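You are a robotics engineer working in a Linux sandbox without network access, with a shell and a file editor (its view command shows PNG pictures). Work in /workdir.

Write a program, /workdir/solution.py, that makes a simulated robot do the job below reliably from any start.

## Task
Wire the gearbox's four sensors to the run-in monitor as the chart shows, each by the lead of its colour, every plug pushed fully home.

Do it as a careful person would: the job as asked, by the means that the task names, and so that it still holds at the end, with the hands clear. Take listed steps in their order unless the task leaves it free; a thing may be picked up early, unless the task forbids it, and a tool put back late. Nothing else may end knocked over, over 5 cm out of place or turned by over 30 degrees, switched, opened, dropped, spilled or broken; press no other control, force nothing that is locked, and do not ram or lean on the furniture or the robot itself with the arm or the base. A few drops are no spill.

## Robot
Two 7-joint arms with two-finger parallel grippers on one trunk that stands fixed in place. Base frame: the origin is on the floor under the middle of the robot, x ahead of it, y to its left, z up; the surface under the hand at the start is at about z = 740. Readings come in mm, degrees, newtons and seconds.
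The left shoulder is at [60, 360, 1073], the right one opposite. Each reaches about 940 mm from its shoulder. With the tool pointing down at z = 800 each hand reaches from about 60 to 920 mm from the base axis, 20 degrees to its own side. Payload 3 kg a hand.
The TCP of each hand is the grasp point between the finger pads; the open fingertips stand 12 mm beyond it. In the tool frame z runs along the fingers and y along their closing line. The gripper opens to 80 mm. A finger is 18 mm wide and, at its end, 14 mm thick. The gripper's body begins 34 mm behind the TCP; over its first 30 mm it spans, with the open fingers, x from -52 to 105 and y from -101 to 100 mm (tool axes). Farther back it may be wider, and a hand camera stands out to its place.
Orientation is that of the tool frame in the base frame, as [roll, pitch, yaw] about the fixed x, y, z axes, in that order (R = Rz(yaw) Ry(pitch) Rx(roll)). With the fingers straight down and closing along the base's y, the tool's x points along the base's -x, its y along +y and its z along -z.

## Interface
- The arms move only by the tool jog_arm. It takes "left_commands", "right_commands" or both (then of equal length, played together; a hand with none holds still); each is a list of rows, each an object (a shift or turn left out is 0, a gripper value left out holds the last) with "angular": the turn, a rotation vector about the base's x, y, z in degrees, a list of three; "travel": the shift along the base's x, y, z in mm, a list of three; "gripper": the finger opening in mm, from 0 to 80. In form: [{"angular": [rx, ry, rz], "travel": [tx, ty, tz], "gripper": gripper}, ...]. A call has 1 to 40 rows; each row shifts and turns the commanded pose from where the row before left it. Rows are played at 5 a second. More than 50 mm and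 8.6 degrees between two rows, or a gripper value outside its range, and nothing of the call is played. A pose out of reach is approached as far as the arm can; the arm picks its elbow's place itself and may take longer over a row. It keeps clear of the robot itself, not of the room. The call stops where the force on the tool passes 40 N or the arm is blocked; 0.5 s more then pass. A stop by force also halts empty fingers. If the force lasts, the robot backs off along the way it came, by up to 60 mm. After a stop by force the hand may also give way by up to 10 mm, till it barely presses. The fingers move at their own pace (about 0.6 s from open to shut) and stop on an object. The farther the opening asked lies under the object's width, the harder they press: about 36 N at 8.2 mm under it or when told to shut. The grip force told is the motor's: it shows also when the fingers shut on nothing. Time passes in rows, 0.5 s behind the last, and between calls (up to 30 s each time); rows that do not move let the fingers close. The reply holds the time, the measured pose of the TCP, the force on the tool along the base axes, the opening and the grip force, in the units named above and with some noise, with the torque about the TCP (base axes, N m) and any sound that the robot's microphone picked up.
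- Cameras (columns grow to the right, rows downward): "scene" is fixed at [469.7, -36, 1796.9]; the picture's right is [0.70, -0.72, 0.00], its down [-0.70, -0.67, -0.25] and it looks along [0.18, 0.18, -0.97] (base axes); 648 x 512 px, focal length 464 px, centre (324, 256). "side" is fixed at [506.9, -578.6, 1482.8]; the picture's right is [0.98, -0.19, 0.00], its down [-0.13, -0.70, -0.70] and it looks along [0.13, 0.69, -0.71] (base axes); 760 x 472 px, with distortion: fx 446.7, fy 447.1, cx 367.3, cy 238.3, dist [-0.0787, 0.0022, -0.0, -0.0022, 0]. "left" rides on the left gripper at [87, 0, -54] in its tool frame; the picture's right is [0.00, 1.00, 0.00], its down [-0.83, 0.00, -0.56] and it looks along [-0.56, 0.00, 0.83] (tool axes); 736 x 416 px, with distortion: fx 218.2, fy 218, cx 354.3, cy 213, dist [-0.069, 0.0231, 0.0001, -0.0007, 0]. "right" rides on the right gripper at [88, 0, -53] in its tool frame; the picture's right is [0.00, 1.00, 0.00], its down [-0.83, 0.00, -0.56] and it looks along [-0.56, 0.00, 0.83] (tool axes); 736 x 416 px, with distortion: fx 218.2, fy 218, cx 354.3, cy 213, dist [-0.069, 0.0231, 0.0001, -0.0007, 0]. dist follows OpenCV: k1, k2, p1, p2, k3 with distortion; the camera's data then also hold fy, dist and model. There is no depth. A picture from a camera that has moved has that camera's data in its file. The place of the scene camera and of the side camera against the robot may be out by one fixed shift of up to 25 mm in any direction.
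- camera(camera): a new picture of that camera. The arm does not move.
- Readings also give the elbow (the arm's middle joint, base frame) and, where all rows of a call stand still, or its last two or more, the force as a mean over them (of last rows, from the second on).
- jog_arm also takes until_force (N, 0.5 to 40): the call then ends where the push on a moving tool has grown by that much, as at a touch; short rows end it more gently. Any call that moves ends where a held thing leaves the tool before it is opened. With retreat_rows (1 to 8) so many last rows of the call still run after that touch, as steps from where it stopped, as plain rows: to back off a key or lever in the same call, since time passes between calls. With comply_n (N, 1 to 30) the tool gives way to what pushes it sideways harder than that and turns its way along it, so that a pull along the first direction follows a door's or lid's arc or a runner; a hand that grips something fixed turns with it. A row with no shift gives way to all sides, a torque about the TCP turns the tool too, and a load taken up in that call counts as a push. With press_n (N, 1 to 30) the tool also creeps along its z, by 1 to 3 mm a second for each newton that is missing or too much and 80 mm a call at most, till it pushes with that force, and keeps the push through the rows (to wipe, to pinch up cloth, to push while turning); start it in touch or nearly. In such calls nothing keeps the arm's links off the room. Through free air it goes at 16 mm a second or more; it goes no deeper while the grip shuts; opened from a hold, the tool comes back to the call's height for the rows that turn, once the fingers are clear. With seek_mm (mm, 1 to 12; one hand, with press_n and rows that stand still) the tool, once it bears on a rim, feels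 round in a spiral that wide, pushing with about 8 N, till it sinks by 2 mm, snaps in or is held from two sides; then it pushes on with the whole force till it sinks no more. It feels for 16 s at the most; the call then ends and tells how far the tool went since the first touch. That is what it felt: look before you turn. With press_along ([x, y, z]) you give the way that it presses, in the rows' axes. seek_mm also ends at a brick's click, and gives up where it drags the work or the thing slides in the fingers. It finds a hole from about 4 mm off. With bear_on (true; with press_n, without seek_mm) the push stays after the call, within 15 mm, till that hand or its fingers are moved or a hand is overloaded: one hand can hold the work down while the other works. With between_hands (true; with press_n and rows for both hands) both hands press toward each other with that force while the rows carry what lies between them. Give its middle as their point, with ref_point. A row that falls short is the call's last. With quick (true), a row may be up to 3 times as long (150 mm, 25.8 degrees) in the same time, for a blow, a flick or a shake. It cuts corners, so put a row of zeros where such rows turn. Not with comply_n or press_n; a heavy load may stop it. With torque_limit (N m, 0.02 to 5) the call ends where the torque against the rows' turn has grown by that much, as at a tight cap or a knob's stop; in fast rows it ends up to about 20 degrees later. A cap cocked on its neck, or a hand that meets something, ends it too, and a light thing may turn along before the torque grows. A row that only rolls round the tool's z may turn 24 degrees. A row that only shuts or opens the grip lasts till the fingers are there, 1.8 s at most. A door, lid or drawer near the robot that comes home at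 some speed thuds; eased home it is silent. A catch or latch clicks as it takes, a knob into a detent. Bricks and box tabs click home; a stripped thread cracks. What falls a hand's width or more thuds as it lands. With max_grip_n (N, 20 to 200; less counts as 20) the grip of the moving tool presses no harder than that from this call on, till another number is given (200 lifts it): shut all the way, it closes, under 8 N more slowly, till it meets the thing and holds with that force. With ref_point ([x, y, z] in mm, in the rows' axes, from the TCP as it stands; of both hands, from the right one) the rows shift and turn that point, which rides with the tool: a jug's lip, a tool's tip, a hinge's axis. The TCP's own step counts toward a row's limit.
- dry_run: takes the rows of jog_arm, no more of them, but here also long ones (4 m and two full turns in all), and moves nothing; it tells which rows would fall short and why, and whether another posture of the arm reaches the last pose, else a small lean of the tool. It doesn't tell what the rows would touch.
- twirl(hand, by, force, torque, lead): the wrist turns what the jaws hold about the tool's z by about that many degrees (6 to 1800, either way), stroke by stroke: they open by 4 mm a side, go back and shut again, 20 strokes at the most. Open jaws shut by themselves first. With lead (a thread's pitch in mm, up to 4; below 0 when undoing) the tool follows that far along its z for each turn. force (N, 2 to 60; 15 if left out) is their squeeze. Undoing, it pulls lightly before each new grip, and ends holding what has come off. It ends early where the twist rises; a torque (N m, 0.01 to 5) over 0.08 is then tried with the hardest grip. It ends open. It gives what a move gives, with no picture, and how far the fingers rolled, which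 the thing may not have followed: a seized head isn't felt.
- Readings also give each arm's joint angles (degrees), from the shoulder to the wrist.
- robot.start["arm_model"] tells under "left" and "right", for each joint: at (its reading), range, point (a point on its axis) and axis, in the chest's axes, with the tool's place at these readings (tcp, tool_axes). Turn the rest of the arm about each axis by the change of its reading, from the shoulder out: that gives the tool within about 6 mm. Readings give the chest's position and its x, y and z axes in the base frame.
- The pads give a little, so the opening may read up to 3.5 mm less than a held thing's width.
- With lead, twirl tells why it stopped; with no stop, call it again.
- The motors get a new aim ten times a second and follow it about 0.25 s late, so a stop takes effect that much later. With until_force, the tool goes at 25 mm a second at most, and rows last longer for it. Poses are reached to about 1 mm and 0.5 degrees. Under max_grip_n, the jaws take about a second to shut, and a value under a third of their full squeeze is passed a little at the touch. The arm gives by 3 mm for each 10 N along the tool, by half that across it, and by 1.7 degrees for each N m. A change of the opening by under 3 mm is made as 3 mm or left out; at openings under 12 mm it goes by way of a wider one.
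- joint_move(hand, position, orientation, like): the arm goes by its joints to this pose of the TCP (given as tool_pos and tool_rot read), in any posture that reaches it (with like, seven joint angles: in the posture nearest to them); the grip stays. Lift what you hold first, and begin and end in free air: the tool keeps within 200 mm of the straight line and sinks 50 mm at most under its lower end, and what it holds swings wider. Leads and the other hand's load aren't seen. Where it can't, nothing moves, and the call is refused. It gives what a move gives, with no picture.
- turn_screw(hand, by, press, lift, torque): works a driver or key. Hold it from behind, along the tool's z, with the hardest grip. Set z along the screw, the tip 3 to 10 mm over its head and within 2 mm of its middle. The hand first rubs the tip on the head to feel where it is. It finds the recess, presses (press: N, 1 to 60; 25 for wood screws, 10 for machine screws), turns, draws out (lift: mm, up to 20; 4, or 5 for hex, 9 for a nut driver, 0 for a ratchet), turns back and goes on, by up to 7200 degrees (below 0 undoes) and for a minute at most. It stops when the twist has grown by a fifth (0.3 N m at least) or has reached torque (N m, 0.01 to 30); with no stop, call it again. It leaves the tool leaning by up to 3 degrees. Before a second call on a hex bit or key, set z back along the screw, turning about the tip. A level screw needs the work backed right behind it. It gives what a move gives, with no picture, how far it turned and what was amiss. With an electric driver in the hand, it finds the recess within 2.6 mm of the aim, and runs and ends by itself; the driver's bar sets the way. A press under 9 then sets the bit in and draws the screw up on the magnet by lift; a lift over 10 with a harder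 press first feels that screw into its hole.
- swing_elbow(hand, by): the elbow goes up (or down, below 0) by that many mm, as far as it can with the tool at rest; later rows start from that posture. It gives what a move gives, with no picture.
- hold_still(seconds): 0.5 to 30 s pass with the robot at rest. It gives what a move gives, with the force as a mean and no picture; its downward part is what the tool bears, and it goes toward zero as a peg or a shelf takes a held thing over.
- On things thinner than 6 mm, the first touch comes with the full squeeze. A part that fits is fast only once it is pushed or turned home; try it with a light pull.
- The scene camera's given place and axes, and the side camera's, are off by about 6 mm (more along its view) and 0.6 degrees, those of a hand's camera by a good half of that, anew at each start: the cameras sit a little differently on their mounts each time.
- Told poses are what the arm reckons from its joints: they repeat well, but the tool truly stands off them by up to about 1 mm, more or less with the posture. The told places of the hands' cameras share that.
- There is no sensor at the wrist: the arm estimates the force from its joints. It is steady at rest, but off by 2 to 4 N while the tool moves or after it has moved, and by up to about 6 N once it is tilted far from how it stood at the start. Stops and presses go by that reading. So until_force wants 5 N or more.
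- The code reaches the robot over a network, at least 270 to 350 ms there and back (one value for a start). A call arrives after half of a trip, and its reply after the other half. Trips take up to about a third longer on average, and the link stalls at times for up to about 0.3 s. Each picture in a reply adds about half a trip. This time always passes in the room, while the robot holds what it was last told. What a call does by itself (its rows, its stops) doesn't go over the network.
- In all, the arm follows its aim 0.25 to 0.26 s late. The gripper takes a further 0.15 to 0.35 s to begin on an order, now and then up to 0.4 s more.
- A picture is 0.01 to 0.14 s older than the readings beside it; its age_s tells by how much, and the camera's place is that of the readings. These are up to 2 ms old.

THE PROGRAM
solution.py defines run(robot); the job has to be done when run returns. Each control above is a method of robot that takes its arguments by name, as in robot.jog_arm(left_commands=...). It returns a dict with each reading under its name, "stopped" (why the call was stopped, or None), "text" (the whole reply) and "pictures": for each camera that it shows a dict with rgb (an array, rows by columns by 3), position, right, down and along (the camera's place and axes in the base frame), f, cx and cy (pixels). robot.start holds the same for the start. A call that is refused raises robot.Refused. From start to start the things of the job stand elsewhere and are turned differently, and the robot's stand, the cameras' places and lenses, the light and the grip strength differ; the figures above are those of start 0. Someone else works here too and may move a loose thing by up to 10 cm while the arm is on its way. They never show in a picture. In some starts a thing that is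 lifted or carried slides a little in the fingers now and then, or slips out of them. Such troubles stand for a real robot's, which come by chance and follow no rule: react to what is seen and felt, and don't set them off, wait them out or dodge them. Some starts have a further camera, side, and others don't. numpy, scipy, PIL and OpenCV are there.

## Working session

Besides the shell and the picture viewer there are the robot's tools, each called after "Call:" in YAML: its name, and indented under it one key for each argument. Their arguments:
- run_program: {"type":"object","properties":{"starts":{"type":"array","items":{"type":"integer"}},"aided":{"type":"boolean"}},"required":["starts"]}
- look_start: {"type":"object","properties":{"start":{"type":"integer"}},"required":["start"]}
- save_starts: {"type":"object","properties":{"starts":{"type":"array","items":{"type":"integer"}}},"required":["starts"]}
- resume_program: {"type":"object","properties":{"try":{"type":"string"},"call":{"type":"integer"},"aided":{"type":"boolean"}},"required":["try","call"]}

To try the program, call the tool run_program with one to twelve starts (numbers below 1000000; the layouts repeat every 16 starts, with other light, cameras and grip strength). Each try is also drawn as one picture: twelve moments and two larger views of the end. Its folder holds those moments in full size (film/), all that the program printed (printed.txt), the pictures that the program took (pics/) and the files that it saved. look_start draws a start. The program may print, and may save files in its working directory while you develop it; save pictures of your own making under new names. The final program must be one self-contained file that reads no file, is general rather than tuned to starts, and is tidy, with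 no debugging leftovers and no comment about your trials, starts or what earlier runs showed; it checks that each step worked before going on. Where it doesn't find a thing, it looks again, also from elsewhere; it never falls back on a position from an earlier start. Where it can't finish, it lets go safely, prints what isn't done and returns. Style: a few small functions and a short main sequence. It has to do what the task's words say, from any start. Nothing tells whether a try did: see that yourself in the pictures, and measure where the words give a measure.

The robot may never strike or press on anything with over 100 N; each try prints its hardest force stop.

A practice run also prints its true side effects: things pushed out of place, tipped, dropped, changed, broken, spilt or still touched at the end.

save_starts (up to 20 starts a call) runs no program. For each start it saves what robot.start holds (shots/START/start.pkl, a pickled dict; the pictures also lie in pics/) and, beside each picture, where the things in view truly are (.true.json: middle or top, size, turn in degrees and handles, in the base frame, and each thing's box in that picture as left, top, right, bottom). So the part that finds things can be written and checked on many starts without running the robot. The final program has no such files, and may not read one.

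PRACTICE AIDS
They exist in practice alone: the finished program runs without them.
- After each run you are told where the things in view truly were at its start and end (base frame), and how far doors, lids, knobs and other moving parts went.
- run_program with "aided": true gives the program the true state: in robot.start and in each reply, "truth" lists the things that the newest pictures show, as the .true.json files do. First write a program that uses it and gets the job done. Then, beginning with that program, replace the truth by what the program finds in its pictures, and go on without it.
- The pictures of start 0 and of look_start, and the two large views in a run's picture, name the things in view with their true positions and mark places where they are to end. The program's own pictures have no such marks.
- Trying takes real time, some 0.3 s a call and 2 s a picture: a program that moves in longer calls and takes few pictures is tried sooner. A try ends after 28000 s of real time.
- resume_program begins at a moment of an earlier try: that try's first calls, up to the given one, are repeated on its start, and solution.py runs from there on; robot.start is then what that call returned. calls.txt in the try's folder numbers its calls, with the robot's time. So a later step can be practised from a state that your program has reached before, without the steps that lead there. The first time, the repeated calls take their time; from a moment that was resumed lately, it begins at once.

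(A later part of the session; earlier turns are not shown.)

Call:
run_program:
  starts: [23,24,28,29,39,40]
  aided: true

```text
start 23: the program ran to its end; ended at 66 s after 42 calls; force stops 0; side effects: none; picture: runs/021_start23/film.png
truly, at the start (base frame, mm): red lead middle [774.0, 85.0, 743.0]; red plug middle [752.0, 369.0, 747.0], turned 5.0 degrees; red plug middle [795.0, -199.0, 747.0], turned 5.0 degrees; blue lead middle [683.0, 98.0, 743.0]; blue plug middle [725.0, 376.0, 747.0], turned -10.0 degrees; blue plug middle [663.0, -185.0, 747.0], turned -5.0 degrees; yellow lead middle [694.0, 253.0, 743.0]; yellow plug middle [632.0, 530.0, 747.0], turned 13.0 degrees; yellow plug middle [757.0, -25.0, 747.0], turned 13.0 degrees; green lead middle [552.0, 232.0, 743.0]; green plug middle [495.0, 511.0, 747.0], turned 12.0 degrees; green plug middle [610.0, -46.0, 747.0], turned 12.0 degrees
truly, at the end (base frame, mm): red lead middle [774.0, 85.0, 743.0]; red plug middle [752.0, 369.0, 747.0], turned 5.0 degrees; red plug middle [795.0, -199.0, 747.0], turned 5.0 degrees; blue lead middle [683.0, 98.0, 743.0]; blue plug middle [725.0, 376.0, 747.0], turned -10.0 degrees; blue plug middle [663.0, -185.0, 747.0], turned -5.0 degrees; yellow lead middle [694.0, 253.0, 743.0]; yellow plug middle [632.0, 530.0, 747.0], turned 13.0 degrees; yellow plug middle [757.0, -25.0, 747.0], turned 13.0 degrees; green lead middle [552.0, 232.0, 743.0]; green plug middle [495.0, 511.0, 747.0], turned 12.0 degrees; green plug middle [610.0, -46.0, 747.0], turned 12.0 degrees
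[ -34.   30.   50.  112. -130.   28.  118.]
[ -44.   22.   52.  115. -117.   17.  106.]

start 24: the program ran to its end; ended at 57 s after 38 calls; force stops 0; side effects: none; picture: runs/021_start24/film.png
truly, at the start (base frame, mm): red lead middle [548.0, -101.0, 743.0]; red plug middle [503.0, 178.0, 747.0], turned 7.0 degrees; red plug middle [603.0, -379.0, 747.0], turned 10.0 degrees; blue lead middle [524.0, 45.0, 743.0]; blue plug middle [536.0, 326.0, 747.0], turned -3.0 degrees; blue plug middle [512.0, -232.0, 747.0], turned 13.0 degrees; yellow lead middle [345.0, -82.0, 743.0]; yellow plug middle [310.0, 190.0, 747.0], turned -5.0 degrees; yellow plug middle [402.0, -355.0, 747.0], turned 8.0 degrees; green lead middle [331.0, -14.0, 743.0]; green plug middle [352.0, 270.0, 747.0], turned -4.0 degrees; green plug middle [304.0, -297.0, 747.0], turned -5.0 degrees
truly, at the end (base frame, mm): red lead middle [548.0, -101.0, 743.0]; red plug middle [503.0, 178.0, 747.0], turned 7.0 degrees; red plug middle [603.0, -379.0, 747.0], turned 10.0 degrees; blue lead middle [524.0, 45.0, 743.0]; blue plug middle [536.0, 326.0, 747.0], turned -3.0 degrees; blue plug middle [512.0, -232.0, 747.0], turned 13.0 degrees; yellow lead middle [345.0, -82.0, 743.0]; yellow plug middle [310.0, 190.0, 747.0], turned -5.0 degrees; yellow plug middle [402.0, -355.0, 747.0], turned 8.0 degrees; green lead middle [331.0, -14.0, 743.0]; green plug middle [352.0, 270.0, 747.0], turned -4.0 degrees; green plug middle [304.0, -297.0, 747.0], turned -5.0 degrees
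[-59. -54.  96. 139. -12.  -9.  75.]
[-49. -42.  84. 148. -16.  -8.  67.]

start 28: the program ran to its end; ended at 57 s after 38 calls; force stops 0; side effects: none; picture: runs/021_start28/film.png
truly, at the start (base frame, mm): red lead middle [561.0, 48.0, 743.0]; red plug middle [578.0, 332.0, 747.0], turned -3.0 degrees; red plug middle [542.0, -236.0, 747.0], turned -3.0 degrees; blue lead middle [548.0, 215.0, 743.0]; blue plug middle [581.0, 498.0, 747.0], turned -6.0 degrees; blue plug middle [517.0, -68.0, 747.0], turned -6.0 degrees; yellow lead middle [498.0, 119.0, 743.0]; yellow plug middle [509.0, 403.0, 747.0], turned -2.0 degrees; yellow plug middle [488.0, -166.0, 747.0], turned -2.0 degrees; green lead middle [385.0, 162.0, 743.0]; green plug middle [363.0, 446.0, 747.0], turned 5.0 degrees; green plug middle [406.0, -122.0, 747.0], turned 5.0 degrees
truly, at the end (base frame, mm): red lead middle [561.0, 48.0, 743.0]; red plug middle [578.0, 332.0, 747.0], turned -3.0 degrees; red plug middle [542.0, -236.0, 747.0], turned -3.0 degrees; blue lead middle [548.0, 215.0, 743.0]; blue plug middle [581.0, 498.0, 747.0], turned -6.0 degrees; blue plug middle [517.0, -68.0, 747.0], turned -6.0 degrees; yellow lead middle [498.0, 119.0, 743.0]; yellow plug middle [509.0, 403.0, 747.0], turned -2.0 degrees; yellow plug middle [488.0, -166.0, 747.0], turned -2.0 degrees; green lead middle [385.0, 162.0, 743.0]; green plug middle [363.0, 446.0, 747.0], turned 5.0 degrees; green plug middle [406.0, -122.0, 747.0], turned 5.0 degrees
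[ -64.   33.   91.  139. -129.   50.  119.]
[ -83.   44.  104.  145. -120.   48.  101.]

start 29: the program ran to its end; ended at 55 s after 38 calls; force stops 0; side effects: none; picture: runs/021_start29/film.png
truly, at the start (base frame, mm): red lead middle [576.0, -119.0, 743.0]; red plug middle [550.0, 164.0, 747.0], turned 6.0 degrees; red plug middle [602.0, -403.0, 747.0], turned 6.0 degrees; blue lead middle [677.0, 98.0, 743.0]; blue plug middle [693.0, 383.0, 747.0], turned -6.0 degrees; blue plug middle [664.0, -186.0, 747.0], turned -2.0 degrees; yellow lead middle [634.0, -113.0, 743.0]; yellow plug middle [658.0, 161.0, 747.0], turned -21.0 degrees; yellow plug middle [649.0, -394.0, 747.0], turned 3.0 degrees; green lead middle [605.0, -28.0, 743.0]; green plug middle [605.0, 253.0, 747.0], turned -8.0 degrees; green plug middle [615.0, -311.0, 747.0], turned 1.0 degrees
truly, at the end (base frame, mm): red lead middle [576.0, -119.0, 743.0]; red plug middle [550.0, 164.0, 747.0], turned 6.0 degrees; red plug middle [602.0, -403.0, 747.0], turned 6.0 degrees; blue lead middle [677.0, 98.0, 743.0]; blue plug middle [693.0, 383.0, 747.0], turned -6.0 degrees; blue plug middle [664.0, -186.0, 747.0], turned -2.0 degrees; yellow lead middle [634.0, -113.0, 743.0]; yellow plug middle [658.0, 161.0, 747.0], turned -21.0 degrees; yellow plug middle [649.0, -394.0, 747.0], turned 3.0 degrees; green lead middle [605.0, -28.0, 743.0]; green plug middle [605.0, 253.0, 747.0], turned -8.0 degrees; green plug middle [615.0, -311.0, 747.0], turned 1.0 degrees
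[ -14.   28.   55.  116. -115.   48.  118.]
[ -26.   15.   59.  123. -102.   35.  112.]

start 39: the program ran to its end; ended at 66 s after 42 calls; force stops 0; side effects: none; picture: runs/021_start39/film.png
truly, at the start (base frame, mm): red lead middle [774.0, 85.0, 743.0]; red plug middle [752.0, 369.0, 747.0], turned 5.0 degrees; red plug middle [795.0, -199.0, 747.0], turned 5.0 degrees; blue lead middle [683.0, 98.0, 743.0]; blue plug middle [725.0, 376.0, 747.0], turned -10.0 degrees; blue plug middle [663.0, -185.0, 747.0], turned -5.0 degrees; yellow lead middle [694.0, 253.0, 743.0]; yellow plug middle [632.0, 530.0, 747.0], turned 13.0 degrees; yellow plug middle [757.0, -25.0, 747.0], turned 13.0 degrees; green lead middle [552.0, 232.0, 743.0]; green plug middle [495.0, 511.0, 747.0], turned 12.0 degrees; green plug middle [610.0, -46.0, 747.0], turned 12.0 degrees
truly, at the end (base frame, mm): red lead middle [774.0, 85.0, 743.0]; red plug middle [752.0, 369.0, 747.0], turned 5.0 degrees; red plug middle [795.0, -199.0, 747.0], turned 5.0 degrees; blue lead middle [683.0, 98.0, 743.0]; blue plug middle [725.0, 376.0, 747.0], turned -10.0 degrees; blue plug middle [663.0, -185.0, 747.0], turned -5.0 degrees; yellow lead middle [694.0, 253.0, 743.0]; yellow plug middle [632.0, 530.0, 747.0], turned 13.0 degrees; yellow plug middle [757.0, -25.0, 747.0], turned 13.0 degrees; green lead middle [552.0, 232.0, 743.0]; green plug middle [495.0, 511.0, 747.0], turned 12.0 degrees; green plug middle [610.0, -46.0, 747.0], turned 12.0 degrees
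[ -34.   30.   51.  112. -130.   28.  118.]
[ -45.   23.   54.  115. -117.   18.  106.]

start 40: the program ran to its end; ended at 58 s after 38 calls; force stops 0; side effects: none; picture: runs/021_start40/film.png
truly, at the start (base frame, mm): red lead middle [548.0, -101.0, 743.0]; red plug middle [503.0, 178.0, 747.0], turned 7.0 degrees; red plug middle [603.0, -379.0, 747.0], turned 10.0 degrees; blue lead middle [524.0, 45.0, 743.0]; blue plug middle [536.0, 326.0, 747.0], turned -3.0 degrees; blue plug middle [512.0, -232.0, 747.0], turned 13.0 degrees; yellow lead middle [345.0, -82.0, 743.0]; yellow plug middle [310.0, 190.0, 747.0], turned -5.0 degrees; yellow plug middle [402.0, -355.0, 747.0], turned 8.0 degrees; green lead middle [331.0, -14.0, 743.0]; green plug middle [352.0, 270.0, 747.0], turned -4.0 degrees; green plug middle [304.0, -297.0, 747.0], turned -5.0 degrees
truly, at the end (base frame, mm): red lead middle [548.0, -101.0, 743.0]; red plug middle [503.0, 178.0, 747.0], turned 7.0 degrees; red plug middle [603.0, -379.0, 747.0], turned 10.0 degrees; blue lead middle [524.0, 45.0, 743.0]; blue plug middle [536.0, 326.0, 747.0], turned -3.0 degrees; blue plug middle [512.0, -232.0, 747.0], turned 13.0 degrees; yellow lead middle [345.0, -82.0, 743.0]; yellow plug middle [310.0, 190.0, 747.0], turned -5.0 degrees; yellow plug middle [402.0, -355.0, 747.0], turned 8.0 degrees; green lead middle [331.0, -14.0, 743.0]; green plug middle [352.0, 270.0, 747.0], turned -4.0 degrees; green plug middle [304.0, -297.0, 747.0], turned -5.0 degrees
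[-59. -54.  97. 139.  -6.  -9.  70.]
[-49. -42.  85. 148. -10.  -7.  62.]
```

```bash
cd /workdir && ls dev runs | head -100 && wc -l dev/p1.py dev/p2.py dev/p3.py && cat dev/p1.py
```

```text
dev:
RIG.pkl
ba0.pkl
base.py
build.sh
core.py
dbg.py
det.sh
geo.py
mont.py
old_p1.py
old_p2.py
old_p3.py
p1.py
p2.py
p3.py
rig.pkl
seq.py
show.py
t1.py
t10.py
t11.py
t12.py
t13.py
t14.py
t15.py
t16.py
t17.py
t18.py
t19.py
t2.py
t20.py
t3.py
t4.py
t5.py
t6.py
t7.py
t8.py
t9.py
tail1.py
top.py

runs:
002_start0
003_start0
004_start0
007_start0
008_start7
009_start0
009_start7
010_start16
010_start17
010_start18
010_start19
010_start20
010_start21
010_start22
010_start23
011_start24
011_start25
011_start26
011_start27
011_start28
011_start29
011_start30
011_start31
012_start28
013_start0
014_start0
015_start0
016_start14
016_start4
017_start0
018_start32
018_start33
018_start38
018_start39
018_start45
018_start46
019_start38
020_start49
020_start54
020_start55
020_start57
020_start61
020_start62
021_start23
021_start24
021_start28
021_start29
021_start39
021_start40
  367 dev/p1.py
  241 dev/p2.py
  469 dev/p3.py
 1077 total
"""Wire the gearbox's four sensors to the run-in monitor as the chart shows.

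Lengths are in mm and angles in degrees.  A hand's pose is [x, y, z, yaw, tilt]: at yaw 0
its camera is on the robot's side, and a tilt swings the fingers forward, away from the camera.
"""
import contextlib
import copy
import functools
import itertools
from dataclasses import dataclass
from types import SimpleNamespace

import cv2
import numpy as np
from scipy import ndimage, optimize
from scipy.spatial.transform import Rotation

UP = np.array([0.0, 0.0, 1.0])
OUTWARD = {'left': 1, 'right': -1}
COLOURS = {'red': (1, 0.7), 'yellow': (41, 0.78), 'green': (134, 0.55), 'blue': (224, 0.64)}

# A plug, measured from its middle toward its pin: parts as ((along, radius), (along, radius)).
BODY = ((-14.5, 7.25), (8.0, 7.25))
BOOT = ((-25.0, 3.0), (-14.5, 4.8))
SEATED, PIN_TIP, PLUG_RADIUS = 14.7, 25.5, 7.5

BENCH = 740.0
SOCKET_HEIGHT = 45.0
OPEN, RELEASE, HELD_WIDTH, EMPTY = 80.0, 24.0, 12.9, 0.8      # openings of the fingers
ON_CORD = 40            # a grasp this far behind a plug's middle is on its cord
HOVER = 60.0
LEAD_LENGTH, LEAD_REACH = 560.0, 490.0      # plug to plug when straight; socket to plug without dragging
MOVE_COST, HOPELESS = 12.0, 60.0
ROUNDS = 32


class Trouble(Exception):
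    """A step did not work."""


# ---------------------------------------------------------------- geometry

def way(yaw):
    """The level unit vector with this heading."""
    return np.array([np.cos(np.radians(yaw)), np.sin(np.radians(yaw)), 0.0])


def wrap(angle):
    return (angle + 180) % 360 - 180


def tool_axes(yaw, tilt):
    return Rotation.from_euler('ZY', [yaw, 180 - tilt], degrees=True).as_matrix()


def pose_of(point, yaw, tilt):
    return np.array([*point, yaw, tilt], float)


def raised(pose, by):
    return pose + [0, 0, by, 0, 0]


def grid(*ranges):
    """All combinations of the values, one to a row."""
    return np.stack(np.meshgrid(*ranges, indexing='ij'), -1).reshape(-1, len(ranges))


def climb(score, start, step):
    """The local maximum of score near start, and its value."""
    simplex = np.asarray(start, float) + np.vstack([np.zeros(len(step)), np.diag(step)])
    best = optimize.minimize(lambda x: -score(x), start, method='Nelder-Mead',
                             options={'initial_simplex': simplex, 'xatol': 0.03, 'fatol': 1e-4})
    return best.x, -best.fun


# ---------------------------------------------------------------- cameras

class View:
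    """A picture and its camera, corrected by mount: a shift in its own axes and a roll.

    Colours are judged against the bench's; if it isn't given, the picture must look down on the bench.
    """

    def __init__(self, picture, mount=(0, 0, 0, 0), bench=None):
        told = Rotation.from_matrix([picture['right'], picture['down'], picture['along']]).as_matrix()
        self.place = picture['position'] + np.asarray(mount[:3], float) @ told
        self.axes = Rotation.from_euler('z', mount[3], degrees=True).as_matrix() @ told
        self.focal = np.array([picture['f'], picture.get('fy', picture['f'])])
        self.centre = np.array([picture['cx'], picture['cy']])
        self.dist = picture.get('dist', np.zeros(5))
        self.rgb = np.asarray(picture['rgb'], np.float32)
        height, width = self.rgb.shape[:2]
        near = self.rgb[height // 6:height // 2, width // 4:3 * width // 4]
        self.bench = np.median(near, (0, 1)) + 1 if bench is None else bench

    def pixels(self, points):
        x, y, depth = np.moveaxis((points - self.place) @ self.axes.T, -1, 0)
        x, y = (np.clip(c / np.maximum(depth, 1e-3), -4, 4) for c in (x, y))
        k1, k2, p1, p2, k3 = self.dist
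        r2 = x * x + y * y
        gain = 1 + r2 * (k1 + r2 * (k2 + r2 * k3))
        bent = np.stack([x * gain + 2 * p1 * x * y + p2 * (r2 + 2 * x * x),
                         y * gain + 2 * p2 * x * y + p1 * (r2 + 2 * y * y)], -1)
        return bent * self.focal + self.centre

    def read(self, layer, points):
        """The values of a picture-sized layer where the points are seen."""
        return sample(layer, self.pixels(points))

    def grey(self, blur):
        return cv2.GaussianBlur(np.sqrt(self.rgb.mean(2)), (0, 0), blur)


def sample(layer, pixels):
    if layer.ndim == 3:
        return np.stack([sample(layer[..., c], pixels) for c in range(layer.shape[2])], -1)
    return ndimage.map_coordinates(layer, [pixels[..., 1], pixels[..., 0]], order=1)


def edge_normals(edges, inside):
    """Unit normals, pointing away from inside, of edges given as (edge, point along it, pixel)."""
    along = edges[:, -1] - edges[:, 0]
    normals = along[:, ::-1] * [1, -1] / np.linalg.norm(along, axis=1, keepdims=True)
    return (normals * np.sign(((edges.mean(1) - inside) * normals).sum(1))[:, None])[:, None]


def pad_edges():
    """Points along the outline of the two open black finger pads, in the tool frame."""
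    near, far, top, tip, inner, outer = 8.9, -10.3, -3.6, 10.25, OPEN / 2 + 2.5, OPEN / 2 + 9.35
    corners = np.array([[near, inner, tip], [near, outer, tip], [near, outer, top],
                        [far, outer, top], [far, inner, top]])
    t = np.linspace(0.15, 0.85, 8)[:, None]
    edges = corners[:-1, None] * (1 - t) + corners[1:, None] * t
    return np.concatenate([edges, edges * [1, -1, 1]])


def fit_mount(shots):
    """How a hand camera sits on its mount, from (picture, tcp, tool axes) with open fingers."""
    seen = []
    for picture, tcp, axes in shots:
        view = View(picture)
        points = tcp + pad_edges() @ axes.T
        outline = view.pixels(points)
        inside = outline.reshape(2, -1, 2).mean(1).repeat(4, 0)
        seen.append((view, view.grey(1.0), points, edge_normals(outline, inside)))

    def contrast(shift, roll=0.0):
        total = 0
        for view, grey, points, normals in seen:
            local = (points - view.place) @ view.axes.T - np.asarray(shift)[..., None, None, :]
            local = local @ Rotation.from_euler('z', roll, degrees=True).as_matrix().T
            outline = view.pixels(view.place + local @ view.axes)
            step = sample(grey, outline + normals) - sample(grey, outline - normals)
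            total = total + np.tanh(step / 3).mean((-1, -2))
        return total / len(seen)

    shifts = grid(np.arange(-12, 12.1, 1), np.arange(-12, 12.1, 1), np.arange(-12, 12.1, 2))
    start = shifts[contrast(shifts).argmax()]
    mount, fit = climb(lambda m: contrast(m[:3], m[3]), [*start, 0], [0.7, 0.7, 1.0, 0.3])
    if fit < 0.3:
        raise Trouble('the finger pads are not seen')
    return mount


# ---------------------------------------------------------------- arms

class Arm:
    def __init__(self, robot, side):
        self.robot, self.side = robot, side
        self.reply = robot.start
        self.mount = np.zeros(4)
        self.bench = None
        self.taken_at = None        # while it holds something: the pose in which it took it
        self.easy_joints = None

    def reading(self, name):
        return np.array(self.reply[f'{self.side}_{name}'], float)

    def axes(self):
        return Rotation.from_euler('xyz', self.reading('tool_rot'), degrees=True).as_matrix()

    def pose(self):
        x_axis, y_axis, z_axis = self.axes().T
        yaw, tilt = np.degrees(np.arctan2([-y_axis[0], -x_axis[2]], [y_axis[1], -z_axis[2]]))
        return pose_of(self.reading('tool_pos'), yaw, tilt)

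    def rows(self, poses, step, turn):
        """Rows that lead through the poses, at most step mm and turn degrees each."""
        here, axes, rows = self.pose(), self.axes(), []
        for goal in poses:
            change = goal - here
            count = int(max(np.linalg.norm(change[:3]) / step, np.linalg.norm(change[3:]) / turn)) + 1
            for k in range(1, count + 1):
                turned = tool_axes(*(here + change * k / count)[3:])
                rows.append({'travel': (change[:3] / count).tolist(),
                             'angular': Rotation.from_matrix(turned @ axes.T).as_rotvec(degrees=True).tolist()})
                axes = turned
            here = goal
        return rows

    def jog(self, rows, **options):
        self.reply = self.robot.jog_arm(**{f'{self.side}_commands': rows}, **options)
        return self.reply

    def move(self, *poses, grip=None, step=35.0):
        """Go through the poses.  With a lead in the fingers, stop where it pulls."""
        rows = self.rows(poses, step, 7.5) + [{}, {}]
        if grip is not None:
            rows[0]['gripper'] = grip
        guard = {} if self.taken_at is None else {'until_force': 12}
        for first in range(0, len(rows), 40):
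            reply = self.jog(rows[first:first + 40], **guard)
            if reply['stopped'] or 'out of reach' in reply['text']:
                raise Trouble(f"the {self.side} arm {reply['stopped'] or 'cannot reach its goal'}")

    def feel(self, goal, step=2.5):
        """Go slowly to the goal, or till something is touched.  Returns the distance left."""
        rows = self.rows([goal], step, 3.0) + [{}]
        for first in range(0, len(rows), 40):
            if self.jog(rows[first:first + 40], until_force=10)['stopped']:
                break
        return np.linalg.norm((self.pose() - goal)[:3])

    def grip(self, opening):
        self.jog([{'gripper': float(opening)}, {}, {}])
        self.taken_at = None if opening else self.pose()
        return self.reading('width')

    def unwind(self, pose):
        """Go to a pose in free air by the joints, in the posture that the arm had at its first rest."""
        turn = Rotation.from_matrix(tool_axes(*pose[3:])).as_euler('xyz', degrees=True)
        self.reply = self.robot.joint_move(hand=self.side, position=pose[:3].tolist(), orientation=turn.tolist(),
                                           like=self.easy_joints.tolist())

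    def reaches(self, *poses):
        rows = next(rows for scale in (1, 1.5, 2, 4) if len(rows := self.rows(poses, 45 * scale, 8 * scale)) <= 40)
        return 'fall short' not in self.robot.dry_run(**{f'{self.side}_commands': rows})['text']

    def picture(self):
        return self.robot.camera(camera=self.side)['pictures'][self.side]

    def look(self):
        return View(self.picture(), self.mount, self.bench)

    def calibrate(self):
        """Measure the camera's mount on the finger pads, seen against the bare bench."""
        shots = []
        for y in (330, 260, 190):
            self.move(pose_of([380, y * OUTWARD[self.side], 1020], 0, -20), grip=OPEN)
            shots.append((self.picture(), self.reading('tool_pos'), self.axes()))
        self.mount = fit_mount(shots)


# ---------------------------------------------------------------- gearbox and monitor

@dataclass(eq=False)
class Unit:
    """A box with a row of four sockets.  Its own axes: into it, to the left, up from the bench."""
    name: str
    pitch: float
    blocks: list            # (front, back, middle, half width, height); the first is the housing
    tilts: tuple            # tilts of the hand that let it push a plug home here
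    origin: np.ndarray = None
    yaw: float = 0.0

    def at(self, local):
        return self.origin + np.asarray(local, float) @ np.array([way(self.yaw), way(self.yaw + 90), UP])


@dataclass(eq=False)
class End:
    """One end of a lead, the socket it belongs in and the arm that serves that socket."""
    colour: str
    arm: Arm
    unit: Unit
    index: int              # of the socket, from the left
    state: str = 'loose'    # then 'started', then 'home'
    plug: 'Plug' = None     # where it was last seen lying
    partner: 'End' = None
    failures: np.ndarray = 0.0      # a penalty for each kind of grasp
    gap: float = 0.0        # how far it was last seen short of home
    moves: int = 0
    drags: int = 0
    pushes: int = 0

    def at(self, local):
        """A point given from the mouth of the socket."""
        return self.unit.at(np.add(local, [0, (1.5 - self.index) * self.unit.pitch, SOCKET_HEIGHT]))

    def __str__(self):
        return f'{self.colour} plug for socket {self.index + 1} of the {self.unit.name}'


def new_units():
    bosses = [(0, 25, middle, 13, 58) for middle in (90, 30, -30, -90)]
    gearbox = Unit('gearbox', 60.0, [(25, 125, 0, 121, 122), (19, 131, 0, 130, 93), (0, 150, 0, 149, 15),
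                                     (60, 90, 0, 157, 65), (52, 98, 0, 24, 168), (63, 87, 0, 108, 132),
                                     *bosses], (10, 20, 30))
    monitor = Unit('monitor', 52.0, [(0, 128, 0, 115, 118), (8, 120, 0, 132, 8)], (30,))
    return gearbox, monitor


def find_housing(unit, view):
    """Place the unit roughly by its top: the gearbox's is blue, the monitor's pale."""
    front, back, _, half, height = unit.blocks[0]
    cell = 4.0
    xs, ys = np.arange(450, 1100, cell), np.arange(-650, 750, cell)
    points = grid(xs, ys, [BENCH + height]).reshape(len(xs), len(ys), 3)
    red, green, blue = np.moveaxis(view.read(view.rgb, points) / view.bench, -1, 0)
    top = (blue > 1.35 * green) & (blue > 1.9 * red) if unit.name == 'gearbox' else (red > 1.25) & (red > blue)
    inner = np.array([back - front, 2 * half]) // cell
    share = [ndimage.uniform_filter(top.astype(float), size.astype(int), mode='constant') * size.prod()
             for size in (inner, inner + 12)]
    fit = share[0] / inner.prod() - (share[1] - share[0]) / ((inner + 12).prod() - inner.prod())
    i, j = np.unravel_index(fit.argmax(), fit.shape)
    unit.origin, unit.yaw = np.array([xs[i] - (front + back) / 2, ys[j], BENCH]), 0.0
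    return fit[i, j] > 0.4


def hole_fit(view, grey, centres, yaw):
    """How much each centre on an upright face looks like a dark hole in a lighter ring."""
    offsets = grid(np.arange(-4.2, 4.3, 0.7), np.arange(-4.2, 4.3, 0.7))
    offsets = offsets[np.hypot(*offsets.T) < 4.3]
    pattern = np.tanh((np.hypot(*offsets.T) - 3.1) / 0.7)
    pattern = (pattern - pattern.mean()) / pattern.std()
    seen = view.read(grey, centres[..., None, :] + offsets @ [way(yaw + 90), UP])
    return (seen * pattern).mean(-1) / (seen.std(-1) + 0.1)


def find_sockets(unit, view, reach):
    """Fit the row of sockets within reach mm of where the unit is thought to be."""
    grey = view.grey(0.6)

    def fit(shifts, turn):
        row = np.outer((1.5 - np.arange(4)) * unit.pitch, way(unit.yaw + turn + 90))
        centres = unit.origin + SOCKET_HEIGHT * UP + np.asarray(shifts)[..., None, :] + row
        return hole_fit(view, grey, centres, unit.yaw + turn)

    span = np.linspace(-reach, reach, 23)
    shifts = grid(span, span, [-2, 0, 2])
    scores = np.array([fit(shifts, turn).mean(-1) for turn in (-4, 0, 4)])
    starts = [[*shifts[k], 4 * t - 4] for t, k in enumerate(scores.argmax(1))]
    best, _ = max((climb(lambda x: fit(x[:3], x[3]).mean(), start, [1, 1, 1, 1]) for start in starts),
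                  key=lambda found: found[1])
    each = np.sort(fit(best[:3], best[3]))
    if each[1] < 0.6 or each[0] < 0.2 or abs(best[2]) > 6:
        return False
    unit.origin, unit.yaw = unit.origin + best[:3], unit.yaw + best[3]
    return True


def locate(arm, unit):
    """Find a unit from above, then measure its sockets from two nearer places."""
    for x, y in ((430, 200), (480, 80), (380, 320), (530, 260)):
        arm.move(pose_of([x, y * OUTWARD[arm.side], 1060], 0, 15), grip=OPEN)
        if not find_housing(unit, arm.look()):
            continue
        arm.move(pose_of(unit.at([-95, 0, 115]), unit.yaw, 30))
        if not find_sockets(unit, arm.look(), 22):
            continue
        arm.move(pose_of(unit.at([-45, 0, 90]), unit.yaw, 30))
        found = find_sockets(unit, arm.look(), 3)
        arm.move(pose_of(unit.at([-95, 0, 150]), unit.yaw, 20))
        if found:
            return
    raise Trouble(f'the {unit.name} is not found')
```

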